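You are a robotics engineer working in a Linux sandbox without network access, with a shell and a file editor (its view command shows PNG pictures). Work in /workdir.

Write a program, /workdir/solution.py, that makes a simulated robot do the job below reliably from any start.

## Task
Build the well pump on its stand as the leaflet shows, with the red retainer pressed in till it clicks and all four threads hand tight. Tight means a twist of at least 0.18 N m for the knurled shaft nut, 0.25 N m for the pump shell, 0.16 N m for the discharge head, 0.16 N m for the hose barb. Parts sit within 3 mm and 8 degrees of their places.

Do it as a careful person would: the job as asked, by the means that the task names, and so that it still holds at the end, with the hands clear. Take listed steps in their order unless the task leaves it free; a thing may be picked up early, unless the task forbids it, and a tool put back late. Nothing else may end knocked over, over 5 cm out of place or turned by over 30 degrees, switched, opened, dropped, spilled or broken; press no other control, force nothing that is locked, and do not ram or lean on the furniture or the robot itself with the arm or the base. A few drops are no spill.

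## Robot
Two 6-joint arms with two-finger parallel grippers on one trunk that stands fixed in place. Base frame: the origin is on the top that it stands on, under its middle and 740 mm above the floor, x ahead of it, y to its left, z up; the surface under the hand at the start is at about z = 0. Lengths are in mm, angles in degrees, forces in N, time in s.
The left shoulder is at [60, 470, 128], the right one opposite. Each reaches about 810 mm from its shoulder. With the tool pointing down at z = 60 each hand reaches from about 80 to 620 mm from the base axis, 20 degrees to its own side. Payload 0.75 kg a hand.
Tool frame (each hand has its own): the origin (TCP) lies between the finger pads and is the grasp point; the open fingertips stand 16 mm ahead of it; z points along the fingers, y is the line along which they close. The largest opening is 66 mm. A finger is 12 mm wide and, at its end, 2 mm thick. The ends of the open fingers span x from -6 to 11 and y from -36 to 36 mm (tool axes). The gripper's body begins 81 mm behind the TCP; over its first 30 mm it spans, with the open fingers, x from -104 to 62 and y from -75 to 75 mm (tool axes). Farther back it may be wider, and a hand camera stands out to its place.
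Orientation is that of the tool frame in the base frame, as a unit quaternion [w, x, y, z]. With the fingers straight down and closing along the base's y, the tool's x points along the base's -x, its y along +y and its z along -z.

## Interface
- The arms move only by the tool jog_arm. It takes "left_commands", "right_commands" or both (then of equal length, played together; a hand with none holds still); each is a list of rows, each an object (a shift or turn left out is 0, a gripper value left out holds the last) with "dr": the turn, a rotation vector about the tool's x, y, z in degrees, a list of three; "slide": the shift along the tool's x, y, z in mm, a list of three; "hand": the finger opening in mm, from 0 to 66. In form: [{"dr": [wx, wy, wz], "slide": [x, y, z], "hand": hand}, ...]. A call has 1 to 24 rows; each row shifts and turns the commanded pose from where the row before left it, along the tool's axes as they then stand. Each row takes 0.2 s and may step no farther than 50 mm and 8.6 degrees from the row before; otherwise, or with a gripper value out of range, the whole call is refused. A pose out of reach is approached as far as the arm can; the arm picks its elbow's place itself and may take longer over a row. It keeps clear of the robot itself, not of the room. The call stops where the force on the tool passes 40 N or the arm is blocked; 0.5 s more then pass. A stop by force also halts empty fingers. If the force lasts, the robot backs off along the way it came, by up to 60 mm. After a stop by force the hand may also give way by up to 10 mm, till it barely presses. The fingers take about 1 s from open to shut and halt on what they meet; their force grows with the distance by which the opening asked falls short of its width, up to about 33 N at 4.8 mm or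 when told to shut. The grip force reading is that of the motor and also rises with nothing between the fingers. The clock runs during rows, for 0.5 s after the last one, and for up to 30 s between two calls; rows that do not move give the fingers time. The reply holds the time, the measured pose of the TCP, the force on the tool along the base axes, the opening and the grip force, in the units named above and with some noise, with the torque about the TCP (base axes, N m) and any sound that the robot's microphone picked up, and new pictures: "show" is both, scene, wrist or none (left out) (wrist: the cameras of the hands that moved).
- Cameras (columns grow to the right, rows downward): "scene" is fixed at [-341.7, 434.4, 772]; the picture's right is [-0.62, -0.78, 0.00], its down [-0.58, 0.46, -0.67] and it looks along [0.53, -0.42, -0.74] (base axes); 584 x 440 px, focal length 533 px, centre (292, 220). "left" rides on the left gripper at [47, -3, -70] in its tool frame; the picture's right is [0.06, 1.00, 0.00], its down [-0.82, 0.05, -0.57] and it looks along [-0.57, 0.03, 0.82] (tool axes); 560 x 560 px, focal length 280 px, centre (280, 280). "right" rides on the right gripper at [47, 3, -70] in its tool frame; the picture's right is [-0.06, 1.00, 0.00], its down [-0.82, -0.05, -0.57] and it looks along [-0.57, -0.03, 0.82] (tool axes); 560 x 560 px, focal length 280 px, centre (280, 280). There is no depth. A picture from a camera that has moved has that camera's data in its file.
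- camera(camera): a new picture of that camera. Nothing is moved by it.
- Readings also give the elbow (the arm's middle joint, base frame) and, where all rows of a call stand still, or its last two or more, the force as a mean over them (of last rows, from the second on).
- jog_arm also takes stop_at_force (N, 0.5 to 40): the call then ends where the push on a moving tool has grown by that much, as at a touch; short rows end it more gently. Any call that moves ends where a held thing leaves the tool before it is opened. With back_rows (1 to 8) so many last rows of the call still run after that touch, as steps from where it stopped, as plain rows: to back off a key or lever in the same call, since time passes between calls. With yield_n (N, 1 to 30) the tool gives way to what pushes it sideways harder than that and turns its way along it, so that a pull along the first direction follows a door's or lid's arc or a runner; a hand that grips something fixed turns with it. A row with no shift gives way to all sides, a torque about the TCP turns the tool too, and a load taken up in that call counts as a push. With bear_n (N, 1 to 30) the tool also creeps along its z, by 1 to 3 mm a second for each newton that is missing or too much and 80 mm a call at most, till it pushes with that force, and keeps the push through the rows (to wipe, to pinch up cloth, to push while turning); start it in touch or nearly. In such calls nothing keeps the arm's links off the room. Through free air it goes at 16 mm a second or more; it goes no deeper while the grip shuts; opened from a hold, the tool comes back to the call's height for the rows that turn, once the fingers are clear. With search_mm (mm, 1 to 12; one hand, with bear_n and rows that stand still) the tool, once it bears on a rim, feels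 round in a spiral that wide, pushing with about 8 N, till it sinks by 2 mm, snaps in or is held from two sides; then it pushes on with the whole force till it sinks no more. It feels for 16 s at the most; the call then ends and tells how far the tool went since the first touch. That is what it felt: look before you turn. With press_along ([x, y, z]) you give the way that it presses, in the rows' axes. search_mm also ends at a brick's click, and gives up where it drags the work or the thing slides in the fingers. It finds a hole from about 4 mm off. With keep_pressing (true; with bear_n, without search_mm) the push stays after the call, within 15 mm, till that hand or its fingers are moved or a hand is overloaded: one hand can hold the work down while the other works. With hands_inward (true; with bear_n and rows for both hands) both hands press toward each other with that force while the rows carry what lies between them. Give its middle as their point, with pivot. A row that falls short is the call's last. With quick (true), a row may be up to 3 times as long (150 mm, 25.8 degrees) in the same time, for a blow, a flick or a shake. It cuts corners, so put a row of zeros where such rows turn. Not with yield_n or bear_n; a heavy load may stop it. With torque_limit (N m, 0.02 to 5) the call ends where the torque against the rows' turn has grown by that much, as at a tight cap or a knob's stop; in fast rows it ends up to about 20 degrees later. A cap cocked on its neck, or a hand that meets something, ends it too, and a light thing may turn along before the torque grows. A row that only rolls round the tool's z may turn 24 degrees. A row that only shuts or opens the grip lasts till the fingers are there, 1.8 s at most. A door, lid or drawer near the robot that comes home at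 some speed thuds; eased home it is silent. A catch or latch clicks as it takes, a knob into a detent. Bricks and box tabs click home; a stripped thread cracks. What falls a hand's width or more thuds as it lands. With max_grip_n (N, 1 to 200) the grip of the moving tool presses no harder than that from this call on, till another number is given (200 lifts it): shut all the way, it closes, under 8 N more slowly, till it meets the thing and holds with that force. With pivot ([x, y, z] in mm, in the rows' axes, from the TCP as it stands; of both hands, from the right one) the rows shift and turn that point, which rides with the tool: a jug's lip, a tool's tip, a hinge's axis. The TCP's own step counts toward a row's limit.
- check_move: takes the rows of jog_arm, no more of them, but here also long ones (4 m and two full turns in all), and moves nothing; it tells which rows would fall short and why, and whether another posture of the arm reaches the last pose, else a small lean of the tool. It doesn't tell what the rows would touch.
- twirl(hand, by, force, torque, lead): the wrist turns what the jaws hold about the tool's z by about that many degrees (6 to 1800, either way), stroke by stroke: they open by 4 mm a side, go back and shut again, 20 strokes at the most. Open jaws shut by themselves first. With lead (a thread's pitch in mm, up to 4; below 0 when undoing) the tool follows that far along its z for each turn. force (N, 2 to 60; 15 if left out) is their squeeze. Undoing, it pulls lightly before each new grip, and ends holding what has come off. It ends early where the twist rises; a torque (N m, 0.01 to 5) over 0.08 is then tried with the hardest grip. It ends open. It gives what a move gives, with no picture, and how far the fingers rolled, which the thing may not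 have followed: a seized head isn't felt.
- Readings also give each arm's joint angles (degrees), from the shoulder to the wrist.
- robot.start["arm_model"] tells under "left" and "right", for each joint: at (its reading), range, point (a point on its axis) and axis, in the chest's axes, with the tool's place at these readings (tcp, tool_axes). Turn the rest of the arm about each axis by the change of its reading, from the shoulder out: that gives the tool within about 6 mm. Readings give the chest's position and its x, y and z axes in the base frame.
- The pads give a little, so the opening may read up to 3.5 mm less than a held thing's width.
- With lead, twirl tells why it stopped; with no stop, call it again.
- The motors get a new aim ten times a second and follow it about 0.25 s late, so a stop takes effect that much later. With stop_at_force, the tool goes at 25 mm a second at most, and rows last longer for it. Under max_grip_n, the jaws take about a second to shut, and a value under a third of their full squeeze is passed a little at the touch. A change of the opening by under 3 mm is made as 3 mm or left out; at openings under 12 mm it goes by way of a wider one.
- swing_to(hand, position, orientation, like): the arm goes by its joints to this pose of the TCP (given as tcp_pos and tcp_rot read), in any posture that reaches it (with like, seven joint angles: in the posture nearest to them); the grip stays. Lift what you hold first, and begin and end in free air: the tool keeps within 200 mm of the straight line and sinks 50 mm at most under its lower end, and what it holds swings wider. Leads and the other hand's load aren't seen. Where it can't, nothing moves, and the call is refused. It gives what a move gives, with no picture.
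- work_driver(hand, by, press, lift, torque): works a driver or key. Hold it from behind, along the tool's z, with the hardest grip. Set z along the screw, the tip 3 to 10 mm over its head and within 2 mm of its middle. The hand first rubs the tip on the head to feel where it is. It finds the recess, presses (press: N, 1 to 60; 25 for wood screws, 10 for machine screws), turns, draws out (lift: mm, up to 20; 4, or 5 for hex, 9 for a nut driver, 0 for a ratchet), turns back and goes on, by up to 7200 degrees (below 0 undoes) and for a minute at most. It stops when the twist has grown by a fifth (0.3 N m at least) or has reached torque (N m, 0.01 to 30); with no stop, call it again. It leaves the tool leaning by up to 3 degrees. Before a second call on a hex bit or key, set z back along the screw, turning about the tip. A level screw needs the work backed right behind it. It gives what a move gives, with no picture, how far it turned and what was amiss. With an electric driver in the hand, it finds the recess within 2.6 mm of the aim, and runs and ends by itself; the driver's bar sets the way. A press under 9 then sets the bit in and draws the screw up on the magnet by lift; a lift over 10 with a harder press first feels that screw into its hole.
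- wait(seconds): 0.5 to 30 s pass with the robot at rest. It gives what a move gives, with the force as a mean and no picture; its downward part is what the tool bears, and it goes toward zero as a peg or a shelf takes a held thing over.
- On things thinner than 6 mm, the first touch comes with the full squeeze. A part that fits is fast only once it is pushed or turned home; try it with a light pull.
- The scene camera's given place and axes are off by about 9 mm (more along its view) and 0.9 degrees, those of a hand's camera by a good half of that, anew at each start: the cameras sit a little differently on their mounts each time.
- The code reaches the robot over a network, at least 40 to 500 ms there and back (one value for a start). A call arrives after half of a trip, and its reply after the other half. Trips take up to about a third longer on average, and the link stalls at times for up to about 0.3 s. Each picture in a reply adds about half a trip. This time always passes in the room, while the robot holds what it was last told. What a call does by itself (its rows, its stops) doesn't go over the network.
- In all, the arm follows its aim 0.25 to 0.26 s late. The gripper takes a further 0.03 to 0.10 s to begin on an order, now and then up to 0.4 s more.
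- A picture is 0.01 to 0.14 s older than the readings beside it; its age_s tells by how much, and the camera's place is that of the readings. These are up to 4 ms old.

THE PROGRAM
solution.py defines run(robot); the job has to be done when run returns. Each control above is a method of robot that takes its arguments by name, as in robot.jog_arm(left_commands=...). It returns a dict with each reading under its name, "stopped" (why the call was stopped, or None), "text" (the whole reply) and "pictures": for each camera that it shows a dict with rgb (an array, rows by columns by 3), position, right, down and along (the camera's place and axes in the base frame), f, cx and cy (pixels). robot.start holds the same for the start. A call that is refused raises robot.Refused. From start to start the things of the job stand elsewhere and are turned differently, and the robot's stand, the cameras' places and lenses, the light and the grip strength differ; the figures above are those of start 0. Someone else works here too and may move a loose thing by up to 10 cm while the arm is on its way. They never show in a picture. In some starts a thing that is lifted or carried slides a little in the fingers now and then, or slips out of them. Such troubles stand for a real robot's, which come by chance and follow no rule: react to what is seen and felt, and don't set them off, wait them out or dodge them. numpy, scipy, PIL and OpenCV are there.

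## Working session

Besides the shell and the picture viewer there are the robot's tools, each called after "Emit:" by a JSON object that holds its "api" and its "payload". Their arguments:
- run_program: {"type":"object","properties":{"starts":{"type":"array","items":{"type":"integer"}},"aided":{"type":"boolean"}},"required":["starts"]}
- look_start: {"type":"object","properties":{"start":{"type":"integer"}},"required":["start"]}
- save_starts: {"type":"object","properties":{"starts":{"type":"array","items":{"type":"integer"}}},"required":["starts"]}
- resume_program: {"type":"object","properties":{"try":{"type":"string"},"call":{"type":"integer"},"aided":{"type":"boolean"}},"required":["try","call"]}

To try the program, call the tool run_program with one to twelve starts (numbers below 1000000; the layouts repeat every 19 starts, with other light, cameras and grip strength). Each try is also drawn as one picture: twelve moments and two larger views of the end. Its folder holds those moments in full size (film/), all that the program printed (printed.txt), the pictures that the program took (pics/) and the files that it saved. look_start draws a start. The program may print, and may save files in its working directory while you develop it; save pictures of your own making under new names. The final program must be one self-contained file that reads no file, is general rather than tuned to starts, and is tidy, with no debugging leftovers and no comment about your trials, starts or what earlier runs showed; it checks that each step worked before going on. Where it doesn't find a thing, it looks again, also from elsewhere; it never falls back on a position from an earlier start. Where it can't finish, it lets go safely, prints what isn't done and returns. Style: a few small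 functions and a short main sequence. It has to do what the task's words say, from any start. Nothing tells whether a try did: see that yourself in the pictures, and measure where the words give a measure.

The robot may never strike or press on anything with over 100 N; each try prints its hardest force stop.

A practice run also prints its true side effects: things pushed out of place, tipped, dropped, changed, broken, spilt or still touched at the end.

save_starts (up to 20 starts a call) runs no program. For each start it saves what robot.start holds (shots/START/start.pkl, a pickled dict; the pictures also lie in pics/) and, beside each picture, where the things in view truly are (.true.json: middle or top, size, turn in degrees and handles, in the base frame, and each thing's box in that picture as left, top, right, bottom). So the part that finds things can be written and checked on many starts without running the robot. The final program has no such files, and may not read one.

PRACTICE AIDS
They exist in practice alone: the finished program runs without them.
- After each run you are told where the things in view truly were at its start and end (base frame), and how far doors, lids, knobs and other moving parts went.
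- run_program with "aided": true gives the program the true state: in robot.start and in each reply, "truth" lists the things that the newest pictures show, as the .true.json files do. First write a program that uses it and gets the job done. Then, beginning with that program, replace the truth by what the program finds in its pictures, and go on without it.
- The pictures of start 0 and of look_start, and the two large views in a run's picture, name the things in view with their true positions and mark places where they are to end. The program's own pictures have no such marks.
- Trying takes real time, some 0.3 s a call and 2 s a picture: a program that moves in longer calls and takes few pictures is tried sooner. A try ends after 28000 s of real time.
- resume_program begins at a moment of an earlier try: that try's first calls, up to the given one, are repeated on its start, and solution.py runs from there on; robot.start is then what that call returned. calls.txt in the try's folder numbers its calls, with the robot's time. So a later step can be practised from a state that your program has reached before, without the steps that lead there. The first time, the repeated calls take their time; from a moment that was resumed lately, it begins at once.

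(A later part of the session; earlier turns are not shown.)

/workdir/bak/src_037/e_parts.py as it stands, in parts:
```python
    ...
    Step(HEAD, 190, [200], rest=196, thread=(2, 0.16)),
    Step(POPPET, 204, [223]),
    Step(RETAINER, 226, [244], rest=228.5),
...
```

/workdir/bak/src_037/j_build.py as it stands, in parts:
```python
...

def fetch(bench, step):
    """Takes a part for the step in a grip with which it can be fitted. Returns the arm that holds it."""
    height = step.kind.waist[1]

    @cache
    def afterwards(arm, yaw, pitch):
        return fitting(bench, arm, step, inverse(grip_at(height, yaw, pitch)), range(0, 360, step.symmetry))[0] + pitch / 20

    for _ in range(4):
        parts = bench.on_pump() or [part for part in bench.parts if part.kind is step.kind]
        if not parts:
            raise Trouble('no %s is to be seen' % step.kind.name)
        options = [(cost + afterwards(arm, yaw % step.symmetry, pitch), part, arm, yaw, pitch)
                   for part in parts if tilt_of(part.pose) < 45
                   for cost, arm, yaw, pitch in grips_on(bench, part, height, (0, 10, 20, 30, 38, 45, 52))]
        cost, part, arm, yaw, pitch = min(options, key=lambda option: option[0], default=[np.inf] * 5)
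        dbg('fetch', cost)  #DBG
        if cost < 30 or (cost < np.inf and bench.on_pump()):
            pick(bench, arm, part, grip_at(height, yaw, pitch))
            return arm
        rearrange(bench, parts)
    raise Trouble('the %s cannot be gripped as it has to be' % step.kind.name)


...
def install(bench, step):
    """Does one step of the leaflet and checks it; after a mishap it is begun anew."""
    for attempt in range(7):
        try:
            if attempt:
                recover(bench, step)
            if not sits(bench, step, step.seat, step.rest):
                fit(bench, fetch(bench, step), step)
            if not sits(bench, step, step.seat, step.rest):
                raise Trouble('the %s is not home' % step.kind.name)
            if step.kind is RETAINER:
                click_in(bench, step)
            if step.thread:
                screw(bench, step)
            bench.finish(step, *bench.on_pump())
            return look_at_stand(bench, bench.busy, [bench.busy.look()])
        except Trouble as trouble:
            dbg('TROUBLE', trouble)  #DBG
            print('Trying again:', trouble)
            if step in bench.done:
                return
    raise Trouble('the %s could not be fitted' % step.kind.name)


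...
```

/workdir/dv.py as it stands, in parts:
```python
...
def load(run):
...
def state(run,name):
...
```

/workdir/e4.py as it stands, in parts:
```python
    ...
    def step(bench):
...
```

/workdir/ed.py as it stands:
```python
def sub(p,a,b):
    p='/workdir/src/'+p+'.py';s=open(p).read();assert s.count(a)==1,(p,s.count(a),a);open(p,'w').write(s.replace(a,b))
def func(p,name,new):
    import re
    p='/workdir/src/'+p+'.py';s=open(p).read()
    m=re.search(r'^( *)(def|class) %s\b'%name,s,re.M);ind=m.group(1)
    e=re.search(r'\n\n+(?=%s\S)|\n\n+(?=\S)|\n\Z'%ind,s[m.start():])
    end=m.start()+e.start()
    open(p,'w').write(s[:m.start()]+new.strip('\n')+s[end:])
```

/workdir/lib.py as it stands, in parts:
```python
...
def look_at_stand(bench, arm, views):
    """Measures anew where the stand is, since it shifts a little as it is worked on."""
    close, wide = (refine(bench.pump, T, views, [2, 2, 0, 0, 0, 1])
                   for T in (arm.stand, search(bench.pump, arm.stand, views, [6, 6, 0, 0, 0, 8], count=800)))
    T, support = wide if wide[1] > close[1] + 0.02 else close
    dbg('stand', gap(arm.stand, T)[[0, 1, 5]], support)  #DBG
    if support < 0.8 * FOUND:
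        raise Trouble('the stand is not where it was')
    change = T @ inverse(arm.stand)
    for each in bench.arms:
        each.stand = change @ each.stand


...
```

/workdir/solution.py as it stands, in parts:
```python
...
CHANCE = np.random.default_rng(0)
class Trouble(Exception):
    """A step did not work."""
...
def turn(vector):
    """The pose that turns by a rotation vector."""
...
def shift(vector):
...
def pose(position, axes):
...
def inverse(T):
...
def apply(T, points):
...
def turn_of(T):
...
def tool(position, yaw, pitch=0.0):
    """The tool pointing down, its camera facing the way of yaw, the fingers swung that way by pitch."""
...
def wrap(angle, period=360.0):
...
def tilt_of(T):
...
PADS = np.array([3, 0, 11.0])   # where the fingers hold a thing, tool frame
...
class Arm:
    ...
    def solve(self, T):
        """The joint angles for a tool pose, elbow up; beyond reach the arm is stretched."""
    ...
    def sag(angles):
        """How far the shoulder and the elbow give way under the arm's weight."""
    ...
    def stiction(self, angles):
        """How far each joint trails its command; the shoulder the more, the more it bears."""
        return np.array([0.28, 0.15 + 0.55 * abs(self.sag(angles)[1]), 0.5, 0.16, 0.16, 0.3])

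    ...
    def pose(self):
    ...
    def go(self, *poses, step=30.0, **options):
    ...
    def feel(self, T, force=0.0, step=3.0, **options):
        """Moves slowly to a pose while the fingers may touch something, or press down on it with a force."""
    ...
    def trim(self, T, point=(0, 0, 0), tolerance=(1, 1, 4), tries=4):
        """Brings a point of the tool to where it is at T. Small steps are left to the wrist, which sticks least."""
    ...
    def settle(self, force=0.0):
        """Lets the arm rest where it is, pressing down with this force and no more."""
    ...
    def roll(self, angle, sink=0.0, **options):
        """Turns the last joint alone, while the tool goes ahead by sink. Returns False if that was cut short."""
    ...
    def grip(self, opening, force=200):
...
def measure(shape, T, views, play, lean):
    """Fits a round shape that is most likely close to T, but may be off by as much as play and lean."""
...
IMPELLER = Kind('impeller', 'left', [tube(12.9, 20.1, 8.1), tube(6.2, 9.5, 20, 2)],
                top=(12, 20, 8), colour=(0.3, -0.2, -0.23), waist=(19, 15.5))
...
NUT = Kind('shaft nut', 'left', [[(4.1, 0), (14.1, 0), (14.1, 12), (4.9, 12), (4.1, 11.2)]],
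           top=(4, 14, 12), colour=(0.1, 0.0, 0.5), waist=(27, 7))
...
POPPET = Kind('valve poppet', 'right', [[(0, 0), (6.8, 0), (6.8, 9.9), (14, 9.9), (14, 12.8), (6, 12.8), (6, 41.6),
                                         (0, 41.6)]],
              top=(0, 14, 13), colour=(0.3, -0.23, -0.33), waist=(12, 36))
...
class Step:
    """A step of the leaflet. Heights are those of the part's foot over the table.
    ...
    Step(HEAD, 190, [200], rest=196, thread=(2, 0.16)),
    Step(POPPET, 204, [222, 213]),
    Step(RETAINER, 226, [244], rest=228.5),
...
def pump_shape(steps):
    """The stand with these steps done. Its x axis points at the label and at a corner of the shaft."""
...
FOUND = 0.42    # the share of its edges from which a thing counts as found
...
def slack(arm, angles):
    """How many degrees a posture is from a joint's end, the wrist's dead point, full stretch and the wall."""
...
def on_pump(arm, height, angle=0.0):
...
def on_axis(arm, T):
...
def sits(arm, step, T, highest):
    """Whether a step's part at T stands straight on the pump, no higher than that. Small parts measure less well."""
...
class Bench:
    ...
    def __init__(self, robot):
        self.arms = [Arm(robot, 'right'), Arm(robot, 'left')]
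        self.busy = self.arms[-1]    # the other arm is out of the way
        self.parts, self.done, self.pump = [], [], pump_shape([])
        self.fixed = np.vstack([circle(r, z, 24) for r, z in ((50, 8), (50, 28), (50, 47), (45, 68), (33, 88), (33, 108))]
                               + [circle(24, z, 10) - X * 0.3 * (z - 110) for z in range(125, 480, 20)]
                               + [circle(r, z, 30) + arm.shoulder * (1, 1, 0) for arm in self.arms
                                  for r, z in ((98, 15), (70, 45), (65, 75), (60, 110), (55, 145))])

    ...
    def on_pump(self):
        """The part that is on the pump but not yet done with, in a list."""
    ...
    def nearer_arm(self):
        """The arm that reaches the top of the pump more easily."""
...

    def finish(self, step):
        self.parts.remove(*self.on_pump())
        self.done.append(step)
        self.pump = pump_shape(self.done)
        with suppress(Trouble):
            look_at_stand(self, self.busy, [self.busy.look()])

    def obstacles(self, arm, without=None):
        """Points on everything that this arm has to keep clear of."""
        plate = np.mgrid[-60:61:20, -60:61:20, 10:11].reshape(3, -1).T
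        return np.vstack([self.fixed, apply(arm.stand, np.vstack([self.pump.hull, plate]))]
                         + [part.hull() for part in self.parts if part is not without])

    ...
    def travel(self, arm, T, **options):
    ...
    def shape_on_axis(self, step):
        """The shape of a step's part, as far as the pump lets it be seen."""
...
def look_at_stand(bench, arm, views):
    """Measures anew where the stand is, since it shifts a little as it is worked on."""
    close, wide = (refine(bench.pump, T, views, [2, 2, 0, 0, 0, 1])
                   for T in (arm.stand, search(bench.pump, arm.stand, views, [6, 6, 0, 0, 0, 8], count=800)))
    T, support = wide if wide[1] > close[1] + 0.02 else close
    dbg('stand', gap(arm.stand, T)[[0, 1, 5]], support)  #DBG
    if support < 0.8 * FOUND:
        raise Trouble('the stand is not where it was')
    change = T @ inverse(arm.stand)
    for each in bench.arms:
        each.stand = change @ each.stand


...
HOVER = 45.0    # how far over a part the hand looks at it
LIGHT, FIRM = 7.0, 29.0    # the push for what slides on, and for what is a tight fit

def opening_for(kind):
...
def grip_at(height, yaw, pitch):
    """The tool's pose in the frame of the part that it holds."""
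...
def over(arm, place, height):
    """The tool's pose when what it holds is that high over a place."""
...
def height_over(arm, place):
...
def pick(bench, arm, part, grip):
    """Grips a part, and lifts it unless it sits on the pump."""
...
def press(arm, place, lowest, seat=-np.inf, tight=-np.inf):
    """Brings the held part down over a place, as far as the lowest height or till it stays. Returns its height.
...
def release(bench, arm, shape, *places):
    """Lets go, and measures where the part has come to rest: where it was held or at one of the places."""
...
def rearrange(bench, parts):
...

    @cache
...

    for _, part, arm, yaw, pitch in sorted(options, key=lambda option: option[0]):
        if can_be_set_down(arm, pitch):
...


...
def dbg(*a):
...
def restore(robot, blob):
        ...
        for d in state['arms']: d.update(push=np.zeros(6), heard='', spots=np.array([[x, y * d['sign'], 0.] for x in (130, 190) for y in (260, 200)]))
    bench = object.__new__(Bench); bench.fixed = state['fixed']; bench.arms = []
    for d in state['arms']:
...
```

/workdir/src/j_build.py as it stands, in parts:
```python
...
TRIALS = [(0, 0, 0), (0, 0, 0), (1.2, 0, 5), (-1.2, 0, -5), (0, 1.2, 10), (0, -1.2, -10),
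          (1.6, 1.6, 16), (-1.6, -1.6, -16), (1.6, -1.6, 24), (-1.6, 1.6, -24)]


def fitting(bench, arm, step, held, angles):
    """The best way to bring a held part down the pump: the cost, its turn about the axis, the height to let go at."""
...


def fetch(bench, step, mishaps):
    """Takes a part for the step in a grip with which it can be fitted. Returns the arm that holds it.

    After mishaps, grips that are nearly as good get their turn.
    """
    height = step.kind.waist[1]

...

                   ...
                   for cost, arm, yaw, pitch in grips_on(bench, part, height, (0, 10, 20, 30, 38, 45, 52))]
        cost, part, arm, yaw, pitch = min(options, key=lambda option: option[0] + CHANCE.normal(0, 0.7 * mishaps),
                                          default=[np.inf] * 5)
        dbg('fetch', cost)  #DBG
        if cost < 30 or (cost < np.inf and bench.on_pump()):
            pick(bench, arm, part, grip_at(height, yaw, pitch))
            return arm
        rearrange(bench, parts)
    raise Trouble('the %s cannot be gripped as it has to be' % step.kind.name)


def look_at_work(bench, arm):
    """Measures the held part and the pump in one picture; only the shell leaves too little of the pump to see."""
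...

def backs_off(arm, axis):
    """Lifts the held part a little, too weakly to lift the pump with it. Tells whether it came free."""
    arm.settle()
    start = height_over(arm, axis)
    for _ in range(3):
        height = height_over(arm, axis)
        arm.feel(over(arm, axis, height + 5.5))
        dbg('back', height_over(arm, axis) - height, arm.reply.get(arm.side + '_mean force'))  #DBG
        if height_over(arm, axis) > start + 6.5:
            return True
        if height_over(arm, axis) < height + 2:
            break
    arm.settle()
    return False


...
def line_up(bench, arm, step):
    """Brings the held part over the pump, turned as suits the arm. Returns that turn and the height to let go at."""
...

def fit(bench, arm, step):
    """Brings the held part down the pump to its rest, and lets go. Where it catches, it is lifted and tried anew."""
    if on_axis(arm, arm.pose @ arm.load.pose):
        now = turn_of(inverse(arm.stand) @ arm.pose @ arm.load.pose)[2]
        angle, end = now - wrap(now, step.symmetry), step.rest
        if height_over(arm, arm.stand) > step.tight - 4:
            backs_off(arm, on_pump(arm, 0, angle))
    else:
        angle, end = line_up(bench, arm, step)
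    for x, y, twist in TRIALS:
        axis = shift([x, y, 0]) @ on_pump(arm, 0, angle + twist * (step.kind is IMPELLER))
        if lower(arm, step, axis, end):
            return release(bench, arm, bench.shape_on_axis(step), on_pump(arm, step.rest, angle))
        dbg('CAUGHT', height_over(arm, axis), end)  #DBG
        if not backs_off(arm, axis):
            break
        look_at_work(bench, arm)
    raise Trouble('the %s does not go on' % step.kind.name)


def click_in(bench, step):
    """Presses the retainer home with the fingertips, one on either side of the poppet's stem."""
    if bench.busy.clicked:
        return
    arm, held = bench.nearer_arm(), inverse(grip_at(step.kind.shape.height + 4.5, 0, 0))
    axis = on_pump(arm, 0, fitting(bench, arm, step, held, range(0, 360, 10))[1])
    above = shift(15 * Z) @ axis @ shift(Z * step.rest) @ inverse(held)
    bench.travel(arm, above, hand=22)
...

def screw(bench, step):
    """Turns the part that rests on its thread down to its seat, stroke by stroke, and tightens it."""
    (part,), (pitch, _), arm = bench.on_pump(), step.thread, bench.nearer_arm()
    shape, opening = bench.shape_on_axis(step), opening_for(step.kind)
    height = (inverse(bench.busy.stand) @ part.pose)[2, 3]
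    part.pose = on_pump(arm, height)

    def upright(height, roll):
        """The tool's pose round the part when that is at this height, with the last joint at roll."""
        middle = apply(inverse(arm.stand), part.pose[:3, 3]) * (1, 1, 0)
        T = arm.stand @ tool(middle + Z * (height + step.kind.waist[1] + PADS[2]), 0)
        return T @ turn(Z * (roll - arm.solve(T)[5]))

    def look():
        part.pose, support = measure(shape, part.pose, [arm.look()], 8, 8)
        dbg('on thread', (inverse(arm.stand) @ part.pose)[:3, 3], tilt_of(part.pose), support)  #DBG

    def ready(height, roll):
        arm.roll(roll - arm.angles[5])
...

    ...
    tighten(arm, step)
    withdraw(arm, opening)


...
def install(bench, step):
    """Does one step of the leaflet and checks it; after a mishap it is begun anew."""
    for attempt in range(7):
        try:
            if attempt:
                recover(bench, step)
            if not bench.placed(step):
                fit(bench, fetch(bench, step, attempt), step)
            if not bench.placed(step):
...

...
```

```bash
cd /workdir && python - <<'E'
from ed import *
sub('b_arm',"np.array([0.28, 0.15 + 0.55 * abs(self.sag(angles)[1]), 0.5, 0.16, 0.16, 0.3])","np.array([0.25, 0.15 + 0.55 * abs(self.sag(angles)[1]), 0.46, 0.16, 0.16, 0.3])")
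sub('e_parts',"Step(POPPET, 204, [222, 213])","Step(POPPET, 204, [223])")
sub('i_hand',"LIGHT, FIRM = 7.0, 29.0","LIGHT, FIRM = 7.0, 27.0")
sub('h_bench','''    change = T @ inverse(arm.stand)
    for each in bench.arms:
        each.stand = change @ each.stand
''','''    bench.move_stand(T @ inverse(arm.stand))
''')
sub('h_bench','''    def finish(self, step):''','''    def move_stand(self, change):
        for arm in self.arms:
            arm.stand = change @ arm.stand

    def finish(self, step):''')
sub('h_bench',"        self.parts, self.done, self.pump = [], [], pump_shape([])\n","        self.parts, self.done, self.pump = [], [], pump_shape([])\n        self.mishaps = 0    # in the step at hand\n")
sub('z_dev',"bench.fixed = state['fixed']; bench.arms = []","bench.fixed = state['fixed']; bench.arms = []; bench.mishaps = 0")
sub('h_bench','''    def obstacles(self, arm, without=None):''','''    def ranked(self, options):
        """Options in the order of their costs; after mishaps, those that are nearly as good get their turn."""
        return sorted(options, key=lambda option: option[0] + CHANCE.normal(0, 0.7 * self.mishaps))

    def obstacles(self, arm, without=None):''')
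sub('i_hand',"in sorted(options, key=lambda option: option[0]):","in bench.ranked(options):")
sub('j_build','''def fetch(bench, step, mishaps):
    """Takes a part for the step in a grip with which it can be fitted. Returns the arm that holds it.

    After mishaps, grips that are nearly as good get their turn.
    """''','''def fetch(bench, step):
    """Takes a part for the step in a grip with which it can be fitted. Returns the arm that holds it."""''')
sub('j_build','''        cost, part, arm, yaw, pitch = min(options, key=lambda option: option[0] + CHANCE.normal(0, 0.7 * mishaps),
                                          default=[np.inf] * 5)
        dbg('fetch', cost)  #DBG
        if cost < 30 or (cost < np.inf and bench.on_pump()):
            pick(bench, arm, part, grip_at(height, yaw, pitch))
            return arm
''','''        for cost, part, arm, yaw, pitch in bench.ranked(options):
            if cost < (np.inf if bench.on_pump() else 30):
                dbg('fetch', cost)  #DBG
                pick(bench, arm, part, grip_at(height, yaw, pitch))
                return arm
''')
sub('j_build',"fetch(bench, step, attempt), step)","fetch(bench, step), step)")
sub('j_build','''    for attempt in range(7):
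        try:
            if attempt:
''','''    for bench.mishaps in range(7):
        try:
            if bench.mishaps:
''')
func('j_build','backs_off','''
def backs_off(arm, axis):
    """Lifts the held part a little, too weakly to lift the pump with it. Tells whether it came free."""
    arm.settle()
    start = height_over(arm, axis)
    for lift in (6.5, 9.5, 12):
        arm.feel(over(arm, axis, start + lift))
        dbg('back', height_over(arm, axis) - start, arm.reply.get(arm.side + '_mean force'))  #DBG
        if height_over(arm, axis) > start + 5:
            return True
    arm.settle()
    return False
''')
func('j_build','lower','''
def lower(arm, step, axis, gates, end):
    """Brings the held part down an axis, setting it right over each gate. Tells whether it got to the end."""
    for gate in sorted(gates, reverse=True):
        if press(arm, axis, gate + 12) > gate + 14:
            return False
        if height_over(arm, axis) > gate + 3:
            arm.go(over(arm, axis, gate + 6), step=5)
            height = np.clip(height_over(arm, axis), gate + 4, gate + 8)
            arm.trim(over(arm, axis, height), arm.load.pose[:3, 3], (0.8, 0.8, 3))
    return press(arm, axis, end - 6 * (end == step.rest), step.rest, step.tight) < end + (2.5 if step.thread else 1.8)
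''')
func('j_build','fit','''
def fit(bench, arm, step):
    """Brings the held part down the pump to its rest, and lets go. Where it catches, it is lifted and tried anew."""
    if on_axis(arm, arm.pose @ arm.load.pose):
        now = turn_of(inverse(arm.stand) @ arm.pose @ arm.load.pose)[2]
        angle, end = now - wrap(now, step.symmetry), step.rest
        if height_over(arm, arm.stand) > step.tight - 4:
            backs_off(arm, on_pump(arm, 0, angle))
    else:
        angle, end = line_up(bench, arm, step)
    gates, freed, stuck = list(step.gates), 0, 0
    while freed < len(TRIALS) and stuck < 3:
        x, y, twist = TRIALS[freed]
        axis = shift([x, y, 0]) @ on_pump(arm, 0, angle + twist * (step.kind is IMPELLER))
        if lower(arm, step, axis, gates, end):
            return release(bench, arm, bench.shape_on_axis(step), on_pump(arm, step.rest, angle))
        caught = height_over(arm, axis)
        dbg('CAUGHT', caught, end)  #DBG
        if caught > step.tight and min(abs(caught - gate) for gate in gates) > 12:
            gates.append(caught)
        if backs_off(arm, axis):
            freed += 1
        else:
            stuck += 1
        look_at_work(bench, arm)
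    raise Trouble('the %s does not go on' % step.kind.name)
''')
func('j_build','tighten','''
def round_part(arm, step, height, roll=0.0, centre=0.0):
    """The tool's pose upright round a part at this height, with the last joint at roll and the axis at x = centre."""
    T = arm.stand @ tool(Z * (max(height, step.seat) + step.kind.waist[1] + PADS[2]), 0)
    return T @ turn(Z * (roll - arm.solve(T)[5])) @ shift(-X * centre)


def get_ready(arm, step, height, roll, centre=0.0):
    arm.roll(roll - arm.angles[5])
    arm.trim(round_part(arm, step, height, roll, centre), PADS * Z, (1.3, 1.3, 2.5))


def look_at_thread(bench, arm, step, height):
    """Measures the part on its thread, which also tells how far the stand has slid. Returns its height."""
    (part,) = bench.on_pump()
    part.pose, support = measure(bench.shape_on_axis(step), on_pump(arm, max(height, step.seat)), [arm.look()], 8, 8)
    dbg('on thread', (inverse(arm.stand) @ part.pose)[:3, 3], tilt_of(part.pose), support)  #DBG
    if support < FOUND:
        raise Trouble('the %s is not on its thread' % step.kind.name)
    height = (inverse(arm.stand) @ part.pose)[2, 3]
    bench.move_stand(shift((part.pose - on_pump(arm, height))[:3, 3] * (1, 1, 0)))
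    return height


def stroke(arm, step, height):
    """Turns the part by most of a turn in a light grip. Tells whether it ran freely all the way."""
    get_ready(arm, step, height, -STROKE / 2)
    arm.grip(0, force=15 if step.kind is NUT else 10)
    ran = arm.roll(STROKE, step.thread[0] * STROKE / 360, torque_limit=0.12)
    dbg('stroke', apply(inverse(arm.stand) @ arm.pose, PADS * Z), arm.angles[5], arm.width, arm.twist)  #DBG
    if not ran:
        arm.settle()
    arm.grip(opening_for(step.kind))
    return ran


def tighten(arm, step):
    """Turns the part on in small steps in a hard grip. Tells whether its twist got well over the one asked for."""
    wanted, twists, held = step.thread[1], [0], 0
    get_ready(arm, step, step.seat, -40, PADS[0])
    arm.grip(0)
    arm.settle(5)   # pressed down, the stand does not turn along
    while held < 2.3 * wanted and len(twists) < 17:
        arm.roll(3.0 if step.kind is NUT else 1.5)
        twists.append(arm.twist)
        held = max(held, min(twists[-2:]))
        dbg('twist', arm.angles[5], arm.twist, arm.width)  #DBG
    arm.settle(3)
    arm.grip(opening_for(step.kind))
    return held > wanted + ROLL_FRICTION
''')
func('j_build','screw','''
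def screw(bench, step):
    """Turns the part that rests on its thread down to its seat, stroke by stroke, and tightens it."""
    (part,), (pitch, _), arm = bench.on_pump(), step.thread, bench.nearer_arm()
    height = (inverse(bench.busy.stand) @ part.pose)[2, 3]
    bench.travel(arm, round_part(arm, step, height + 12), hand=opening_for(step.kind), look=True)
    height = look_at_thread(bench, arm, step, height)
    arm.go(round_part(arm, step, height), step=4)
    for _ in range(14):
        ran = stroke(arm, step, height)
        height -= ran * pitch * STROKE / 360
        if not ran or height < step.seat - 2 * pitch:
            get_ready(arm, step, height, -40, PADS[0])
            height = look_at_thread(bench, arm, step, height)
            if sits(arm, step, part.pose, step.seat) and tighten(arm, step):
                return draw_back(arm)
    raise Trouble('the %s does not get tight' % step.kind.name)
''')
sub('j_build',"def fitting(bench","""STROKE = 320.0    # how far the hand turns a thread in one grip
ROLL_FRICTION = 0.16    # the most that the wrist's own friction adds to a twist's reading


def fitting(bench""")
sub('j_build',"(-1.6, 1.6, -24)]\n\n\n","(-1.6, 1.6, -24)]\n")
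func('i_hand','withdraw','''
def draw_back(arm):
    """Draws the open fingers back, as far as the arm can."""
    ways = [arm.pose @ shift(-Z * back) for back in (35, 25, 15, 5)]
    arm.go(next((T for T in ways if slack(arm, arm.solve(T)) > -4), ways[-1]), step=10, look=True)


def withdraw(arm, opening):
    arm.settle(5)
    arm.load = None
    arm.grip(opening)
    draw_back(arm)
''')
E
python build.py && python -m pyflakes solution.py 2>/dev/null | head; sed -n '/^# Where a part/,/^def fitting/p' src/j_build.py; awk 'length>120' src/[a-j]*.py | grep -v DBG | head
```

```text
# Where a part that did not go on is tried next: shifts along x and y, and a turn.
TRIALS = [(0, 0, 0), (0, 0, 0), (1.2, 0, 5), (-1.2, 0, -5), (0, 1.2, 10), (0, -1.2, -10),
          (1.6, 1.6, 16), (-1.6, -1.6, -16), (1.6, -1.6, 24), (-1.6, 1.6, -24)]
STROKE = 320.0    # how far the hand turns a thread in one grip
ROLL_FRICTION = 0.16    # the most that the wrist's own friction adds to a twist's reading


def fitting(bench, arm, step, held, angles):
        red, green, blue = np.log(cv2.GaussianBlur(picture['rgb'].astype(np.float32), (0, 0), 0.7) + 40).transpose(2, 0, 1)
        self.hull = np.vstack([circle(self.solid[int(4 * z) + 4].nonzero()[0].max(initial=0) / 4, z, 14) for z in levels])
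    fingers = Wire(np.vstack([segments(c[[0, 0, 2]], [c[2], 0.6 * c[0] + 0.4 * c[4], 0.8 * c[2] + 0.1 * (c[6] + c[7])], 15)
    T, support = refine(TRUNK, search(TRUNK, np.eye(4), views, [25, 3, 2, 0, 0, 0], count=1500), views, [2, 2, 2, 0, 0, 0])
HEAD = Kind('discharge head', 'right', [[(9, 0), (25, 0), (25, 10.6), (28.2, 10.6), (28.2, 27.6), (26, 30.4), (20, 30.4),
    return np.clip((length(colours * scale) - 1.3 * length((colours - colour) * scale)) / length(colour * scale), -0.3, 1)
    """Fits a part that stands, leans or lies about at T. Returns its pose and the share of its edges that were found."""
    poses = [search(plate, shift(place) @ turn(Z * yaw), views, [15, 15, 2, 0, 0, 15], count=3000) for yaw in (0, 30, 60)]
        self.fixed = np.vstack([circle(r, z, 24) for r, z in ((50, 8), (50, 28), (50, 47), (45, 68), (33, 88), (33, 108))]
        return fitting(bench, arm, step, inverse(grip_at(height, yaw, pitch)), range(0, 360, step.symmetry))[0] + pitch / 20
```

```bash
cd /workdir && grep -h "on thread" runs/03[78]_start*/dbg.txt | awk '{print $NF}' | sort | head -4 | xargs; python - <<'E'
import pickle,collections,numpy as np
for run in ('runs/037_start1','runs/038_start22'):
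    L=pickle.load(open(run+'/log.pkl','rb'));tag={}
    for l in open(run+'/dbg.txt'):
        w=l.split();tag.setdefault(int(w[0]),w[2])
    S=collections.defaultdict(lambda:[0,0,0,0]);t=0
    for i,(n,k,r) in enumerate(L[1:],1):
        if 'time' not in r: continue
        rows=k.get('left_commands') or k.get('right_commands') or []
        name=tag.get(i) or ('grip' if 'max_grip_n' in k else 'other')
        s=S[name];s[0]+=1;s[1]+=r['time']-t;s[2]+=0.2*len(rows)+0.5;s[3]+=bool(r.get('pictures'));t=r['time']
    print(run,t,{k:(v[0],round(v[1]),round(v[2]),v[3]) for k,v in sorted(S.items(),key=lambda x:-x[1][1])})
E
```

```text
0.46 0.48 0.50 0.50
runs/037_start1 1616.5 {'other': (131, 384, 298, 48), 'press': (181, 346, 291, 0), 'trim': (163, 272, 210, 0), 'look': (39, 134, 99, 39), 'grip': (71, 113, 64, 0), 'load': (23, 80, 69, 23), 'stroke': (16, 76, 59, 0), 'twist': (35, 49, 39, 0), 'released': (19, 38, 32, 19), 'gripped': (19, 35, 17, 0), 'fitting': (18, 30, 24, 0), 'stand': (7, 19, 16, 7), 'on': (4, 15, 9, 4), 'CUT': (5, 15, 17, 1), 'fingers': (2, 6, 5, 2), 'route': (1, 5, 3, 0), 'SOUND': (1, 2, 2, 0)}
runs/038_start22 1536.0 {'press': (223, 396, 354, 0), 'other': (106, 276, 233, 25), 'trim': (150, 211, 185, 0), 'look': (38, 140, 107, 38), 'grip': (66, 110, 59, 0), 'twist': (84, 104, 92, 0), 'stroke': (15, 74, 56, 0), 'load': (20, 69, 64, 20), 'released': (19, 35, 32, 19), 'gripped': (19, 28, 17, 0), 'fitting': (18, 27, 24, 0), 'back': (13, 19, 17, 0), 'on': (4, 15, 10, 4), 'CUT': (4, 12, 15, 0), 'stand': (5, 10, 10, 5), 'fingers': (2, 6, 5, 2), 'SOUND': (1, 2, 2, 0), 'TROUBLE': (1, 1, 1, 0)}
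```

```bash
cd /workdir && python - <<'E'
from ed import *
sub('j_build',"""    if support < FOUND:
        raise Trouble('the %s is not on its thread'""","""    if support < 0.8 * FOUND:
        raise Trouble('the %s is not on its thread'""")
E
python build.py
```

```text
(no output)
```

Emit:
{"api": "run_program", "payload": {"starts": [26,27,28,29,31,32], "aided": true}}

```text
start 26: the program ran to its end; ended at 1560 s after 715 calls; force stops 0; side effects: none; picture: runs/039_start26/film.png
truly, at the start (base frame, mm): pump stand middle [144.0, -29.0, 93.0], turned 159.0 degrees; impeller middle [86.0, 272.0, 18.0], turned 169.0 degrees; diffuser middle [293.0, 350.0, 15.0], turned 59.0 degrees; impeller middle [97.0, 215.0, 18.0], turned -90.0 degrees; diffuser middle [247.0, 215.0, 19.0], turned -90.0 degrees; impeller middle [113.0, 109.0, 18.0], turned 17.0 degrees; diffuser middle [263.0, 151.0, 19.0], turned 83.0 degrees; impeller middle [23.0, 297.0, 18.0], turned -90.0 degrees; diffuser middle [173.0, 297.0, 19.0], turned -90.0 degrees; impeller middle [23.0, 215.0, 18.0], turned -90.0 degrees; diffuser middle [181.0, 211.0, 19.0], turned -11.0 degrees; inlet screen middle [-26.0, -198.0, 17.0], turned -69.0 degrees; bearing sleeve middle [164.0, 118.0, 14.0], turned -69.0 degrees; valve poppet middle [148.0, -204.0, 29.0], turned 139.0 degrees; knurled shaft nut middle [23.0, 133.0, 14.0], turned -90.0 degrees; pump shell middle [225.0, -270.0, 86.0], turned -90.0 degrees
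truly, at the end (base frame, mm): pump stand middle [144.0, -29.0, 93.0], turned 159.0 degrees; diffuser middle [144.0, -30.0, 68.0], turned -151.0 degrees; diffuser middle [144.0, -29.0, 128.0], turned -121.0 degrees; diffuser middle [144.0, -29.0, 108.0], turned 83.0 degrees; diffuser middle [144.0, -29.0, 148.0], turned 111.0 degrees; diffuser middle [144.0, -29.0, 88.0], turned -123.0 degrees; inlet screen middle [144.0, -29.0, 31.0], turned -83.0 degrees; bearing sleeve middle [145.0, -29.0, 166.0], turned -104.0 degrees; valve poppet middle [145.0, -30.0, 225.0], turned 149.0 degrees; knurled shaft nut middle [144.0, -29.0, 178.0], turned -127.0 degrees; pump shell middle [144.0, -29.0, 122.0], turned -68.0 degrees; discharge head middle [144.0, -29.0, 211.0], turned 154.0 degrees; hose barb middle [144.0, -29.0, 249.0], turned -67.0 degrees; stage board middle [135.0, 215.0, 4.0], turned -90.0 degrees; casing board middle [135.0, -225.0, 7.0], turned -90.0 degrees; well pump leaflet middle [452.0, -77.0, 133.0], turned -101.0 degrees
The pump is built.

start 27: the program ran to its end; ended at 1637 s after 877 calls; force stops 0; side effects: none; picture: runs/039_start27/film.png
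truly, at the start (base frame, mm): pump stand middle [177.0, -25.0, 93.0], turned 177.0 degrees; impeller middle [86.0, 277.0, 18.0], turned -103.0 degrees; diffuser middle [247.0, 336.0, 19.0], turned -178.0 degrees; impeller middle [93.0, 204.0, 18.0], turned -120.0 degrees; diffuser middle [247.0, 215.0, 19.0], turned -90.0 degrees; impeller middle [115.0, 111.0, 18.0], turned -135.0 degrees; diffuser middle [247.0, 105.0, 19.0], turned -106.0 degrees; impeller middle [23.0, 297.0, 18.0], turned -90.0 degrees; diffuser middle [172.0, 331.0, 19.0], turned 171.0 degrees; impeller middle [23.0, 215.0, 18.0], turned -90.0 degrees; diffuser middle [173.0, 215.0, 19.0], turned -90.0 degrees; inlet screen middle [67.0, -215.0, 21.0], turned -84.0 degrees; bearing sleeve middle [173.0, 133.0, 14.0], turned -90.0 degrees; valve poppet middle [148.0, -206.0, 29.0], turned -10.0 degrees; knurled shaft nut middle [23.0, 133.0, 14.0], turned -90.0 degrees; pump shell middle [225.0, -270.0, 86.0], turned -90.0 degrees
truly, at the end (base frame, mm): pump stand middle [176.0, -25.0, 93.0], turned 176.0 degrees; diffuser middle [176.0, -25.0, 128.0], turned 129.0 degrees; diffuser middle [176.0, -25.0, 108.0], turned 135.0 degrees; diffuser middle [176.0, -25.0, 68.0], turned 119.0 degrees; impeller middle [176.0, -25.0, 150.0], turned 55.0 degrees; diffuser middle [176.0, -25.0, 148.0], turned 17.0 degrees; diffuser middle [176.0, -25.0, 88.0], turned 155.0 degrees; inlet screen middle [176.0, -24.0, 31.0], turned -10.0 degrees; bearing sleeve middle [176.0, -25.0, 166.0], turned -124.0 degrees; valve poppet middle [177.0, -24.0, 225.0], turned -8.0 degrees; knurled shaft nut middle [176.0, -25.0, 178.0], turned -168.0 degrees; pump shell middle [176.0, -25.0, 122.0], turned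 -70.0 degrees; discharge head middle [176.0, -25.0, 211.0], turned 92.0 degrees; hose barb middle [176.0, -25.0, 249.0], turned -156.0 degrees; casing board middle [135.0, -225.0, 7.0], turned -90.0 degrees; stage board middle [135.0, 215.0, 4.0], turned -90.0 degrees
Trying again: the stand is not where it was
solution.py:127: RuntimeWarning: invalid value encountered in arccos
  bend = np.arccos((span ** 2 - upper ** 2 - fore ** 2) / (2 * upper * fore))
The pump is built.

start 28: the program ran to its end; ended at 1527 s after 701 calls; force stops 1, the hardest at 42 N; side effects: none; picture: runs/039_start28/film.png
truly, at the start (base frame, mm): pump stand middle [176.0, -2.0, 93.0], turned -93.0 degrees; impeller middle [97.0, 297.0, 18.0], turned -90.0 degrees; diffuser middle [291.0, 316.0, 18.0], turned 146.0 degrees; impeller middle [97.0, 215.0, 18.0], turned -90.0 degrees; diffuser middle [247.0, 215.0, 19.0], turned -90.0 degrees; impeller middle [97.0, 133.0, 18.0], turned -90.0 degrees; diffuser middle [235.0, 132.0, 19.0], turned 139.0 degrees; impeller middle [23.0, 297.0, 18.0], turned -90.0 degrees; diffuser middle [173.0, 297.0, 19.0], turned -90.0 degrees; impeller middle [23.0, 215.0, 18.0], turned -90.0 degrees; diffuser middle [173.0, 215.0, 19.0], turned -90.0 degrees; inlet screen middle [75.0, -151.0, 21.0], turned -106.0 degrees; bearing sleeve middle [173.0, 133.0, 14.0], turned -90.0 degrees; valve poppet middle [216.0, -348.0, 21.0], turned 52.0 degrees; knurled shaft nut middle [-12.0, 148.0, 14.0], turned -6.0 degrees; pump shell middle [225.0, -270.0, 86.0], turned -90.0 degrees
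truly, at the end (base frame, mm): pump stand middle [176.0, -2.0, 93.0], turned -94.0 degrees; diffuser middle [176.0, -2.0, 128.0], turned 52.0 degrees; diffuser middle [176.0, -3.0, 108.0], turned 136.0 degrees; diffuser middle [176.0, -3.0, 68.0], turned -6.0 degrees; diffuser middle [176.0, -2.0, 148.0], turned 115.0 degrees; diffuser middle [176.0, -3.0, 88.0], turned 166.0 degrees; inlet screen middle [176.0, -2.0, 31.0], turned 20.0 degrees; knurled shaft nut middle [176.0, -2.0, 178.0], turned 59.0 degrees; pump shell middle [176.0, -2.0, 122.0], turned -70.0 degrees; discharge head middle [176.0, -2.0, 211.0], turned -126.0 degrees; valve retainer middle [176.0, -2.0, 233.0], turned -10.0 degrees; hose barb middle [176.0, -2.0, 249.0], turned 131.0 degrees; casing board middle [135.0, -225.0, 7.0], turned -90.0 degrees; stage board middle [135.0, 215.0, 4.0], turned -90.0 degrees; well pump leaflet middle [436.0, -56.0, 133.0], turned -90.0 degrees
The pump is built.

start 29: the program ran to its end; ended at 1637 s after 856 calls; force stops 0; side effects: none; picture: runs/039_start29/film.png
truly, at the start (base frame, mm): pump stand middle [168.0, -20.0, 93.0], turned 148.0 degrees; impeller middle [87.0, 329.0, 18.0], turned 111.0 degrees; diffuser middle [295.0, 301.0, 17.0], turned -76.0 degrees; impeller middle [97.0, 215.0, 18.0], turned -90.0 degrees; diffuser middle [247.0, 215.0, 19.0], turned -90.0 degrees; impeller middle [97.0, 133.0, 18.0], turned -90.0 degrees; diffuser middle [247.0, 133.0, 19.0], turned -90.0 degrees; impeller middle [23.0, 297.0, 18.0], turned -90.0 degrees; diffuser middle [173.0, 297.0, 19.0], turned -90.0 degrees; impeller middle [23.0, 215.0, 18.0], turned -90.0 degrees; diffuser middle [173.0, 215.0,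 19.0], turned -90.0 degrees; inlet screen middle [-15.0, -183.0, 18.0], turned -33.0 degrees; bearing sleeve middle [173.0, 133.0, 14.0], turned -90.0 degrees; valve poppet middle [147.0, -248.0, 29.0], turned 173.0 degrees; knurled shaft nut middle [30.0, 122.0, 14.0], turned 167.0 degrees; pump shell middle [225.0, -270.0, 86.0], turned -90.0 degrees
truly, at the end (base frame, mm): pump stand middle [169.0, -20.0, 93.0], turned 148.0 degrees; diffuser middle [169.0, -20.0, 68.0], turned 117.0 degrees; diffuser middle [169.0, -20.0, 148.0], turned 106.0 degrees; inlet screen middle [169.0, -20.0, 31.0], turned -119.0 degrees; valve poppet middle [169.0, -20.0, 225.0], turned 167.0 degrees; knurled shaft nut middle [169.0, -20.0, 178.0], turned 108.0 degrees; pump shell middle [169.0, -20.0, 122.0], turned -73.0 degrees; discharge head middle [169.0, -20.0, 211.0], turned 161.0 degrees; valve retainer middle [169.0, -20.0, 233.0], turned -25.0 degrees; hose barb middle [169.0, -20.0, 249.0], turned 90.0 degrees; casing board middle [135.0, -225.0, 7.0], turned -90.0 degrees; stage board middle [135.0, 215.0, 4.0], turned -90.0 degrees; well pump leaflet middle [452.0, 20.0, 133.0], turned -103.0 degrees
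Trying again: the inlet screen does not go on
Trying again: the impeller is not where it was
The pump is built.

start 31: the program ran to its end; ended at 1680 s after 793 calls; force stops 0; side effects: none; picture: runs/039_start31/film.png
truly, at the start (base frame, mm): pump stand middle [184.0, -22.0, 93.0], turned 97.0 degrees; impeller middle [97.0, 297.0, 18.0], turned -90.0 degrees; diffuser middle [297.0, 297.0, 17.0], turned 143.0 degrees; impeller middle [97.0, 215.0, 18.0], turned -90.0 degrees; diffuser middle [247.0, 215.0, 19.0], turned -90.0 degrees; impeller middle [117.0, 85.0, 17.0], turned -37.0 degrees; diffuser middle [264.0, 116.0, 19.0], turned 22.0 degrees; impeller middle [30.0, 312.0, 18.0], turned -57.0 degrees; diffuser middle [173.0, 297.0, 19.0], turned -90.0 degrees; impeller middle [23.0, 215.0, 18.0], turned -90.0 degrees; diffuser middle [173.0, 215.0, 19.0], turned -90.0 degrees; inlet screen middle [32.0, -200.0, 21.0], turned 20.0 degrees; bearing sleeve middle [196.0, 162.0, 14.0], turned 129.0 degrees; knurled shaft nut middle [38.0, 123.0, 14.0], turned 64.0 degrees; pump shell middle [206.0, -283.0, 36.0], turned 140.0 degrees; discharge head middle [135.0, -270.0, 29.0], turned -90.0 degrees
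truly, at the end (base frame, mm): pump stand middle [183.0, -22.0, 93.0], turned 96.0 degrees; inlet screen middle [183.0, -22.0, 31.0], turned 141.0 degrees; pump shell middle [183.0, -22.0, 122.0], turned -152.0 degrees; discharge head middle [183.0, -22.0, 211.0], turned -92.0 degrees; hose barb middle [183.0, -22.0, 249.0], turned 163.0 degrees; casing board middle [135.0, -225.0, 7.0], turned -90.0 degrees; stage board middle [135.0, 215.0, 4.0], turned -90.0 degrees; well pump leaflet middle [429.0, -49.0, 133.0], turned -86.0 degrees
Trying again: the diffuser is not where it was
Trying again: the left arm was held up
The pump is built.

start 32: the program ran to its end; ended at 1550 s after 854 calls; force stops 0; side effects: none; picture: runs/039_start32/film.png
truly, at the start (base frame, mm): pump stand middle [141.0, -35.0, 93.0], turned -92.0 degrees; impeller middle [97.0, 297.0, 18.0], turned -90.0 degrees; diffuser middle [238.0, 332.0, 19.0], turned 89.0 degrees; impeller middle [97.0, 215.0, 18.0], turned -90.0 degrees; diffuser middle [247.0, 215.0, 19.0], turned -90.0 degrees; impeller middle [97.0, 133.0, 18.0], turned -90.0 degrees; diffuser middle [247.0, 133.0, 19.0], turned -90.0 degrees; impeller middle [23.0, 297.0, 18.0], turned -90.0 degrees; diffuser middle [173.0, 297.0, 19.0], turned -90.0 degrees; impeller middle [23.0, 215.0, 18.0], turned -90.0 degrees; diffuser middle [170.0, 203.0, 19.0], turned 8.0 degrees; inlet screen middle [6.0, -184.0, 21.0], turned -5.0 degrees; bearing sleeve middle [173.0, 133.0, 14.0], turned -90.0 degrees; valve poppet middle [153.0, -200.0, 29.0], turned 135.0 degrees; knurled shaft nut middle [-12.0, 143.0, 14.0], turned 167.0 degrees; pump shell middle [225.0, -270.0, 86.0], turned -90.0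 degrees
truly, at the end (base frame, mm): pump stand middle [141.0, -36.0, 93.0], turned -93.0 degrees; diffuser middle [141.0, -36.0, 128.0], turned 177.0 degrees; diffuser middle [141.0, -36.0, 68.0], turned -92.0 degrees; diffuser middle [141.0, -36.0, 88.0], turned 163.0 degrees; impeller middle [142.0, -36.0, 150.0], turned 147.0 degrees; diffuser middle [141.0, -36.0, 148.0], turned 102.0 degrees; diffuser middle [141.0, -36.0, 108.0], turned -121.0 degrees; inlet screen middle [141.0, -36.0, 31.0], turned 133.0 degrees; bearing sleeve middle [142.0, -36.0, 166.0], turned -109.0 degrees; valve poppet middle [141.0, -36.0, 225.0], turned 172.0 degrees; knurled shaft nut middle [141.0, -36.0, 178.0], turned 96.0 degrees; pump shell middle [141.0, -36.0, 122.0], turned -7.0 degrees; discharge head middle [141.0, -36.0, 211.0], turned -62.0 degrees; valve retainer middle [141.0, -36.0, 233.0], turned -131.0 degrees; hose barb middle [141.0, -36.0, 249.0], turned -31.0 degrees; casing board middle [135.0, -225.0, 7.0], turned -90.0 degrees
Trying again: the pump shell does not go on
The pump is built.
```

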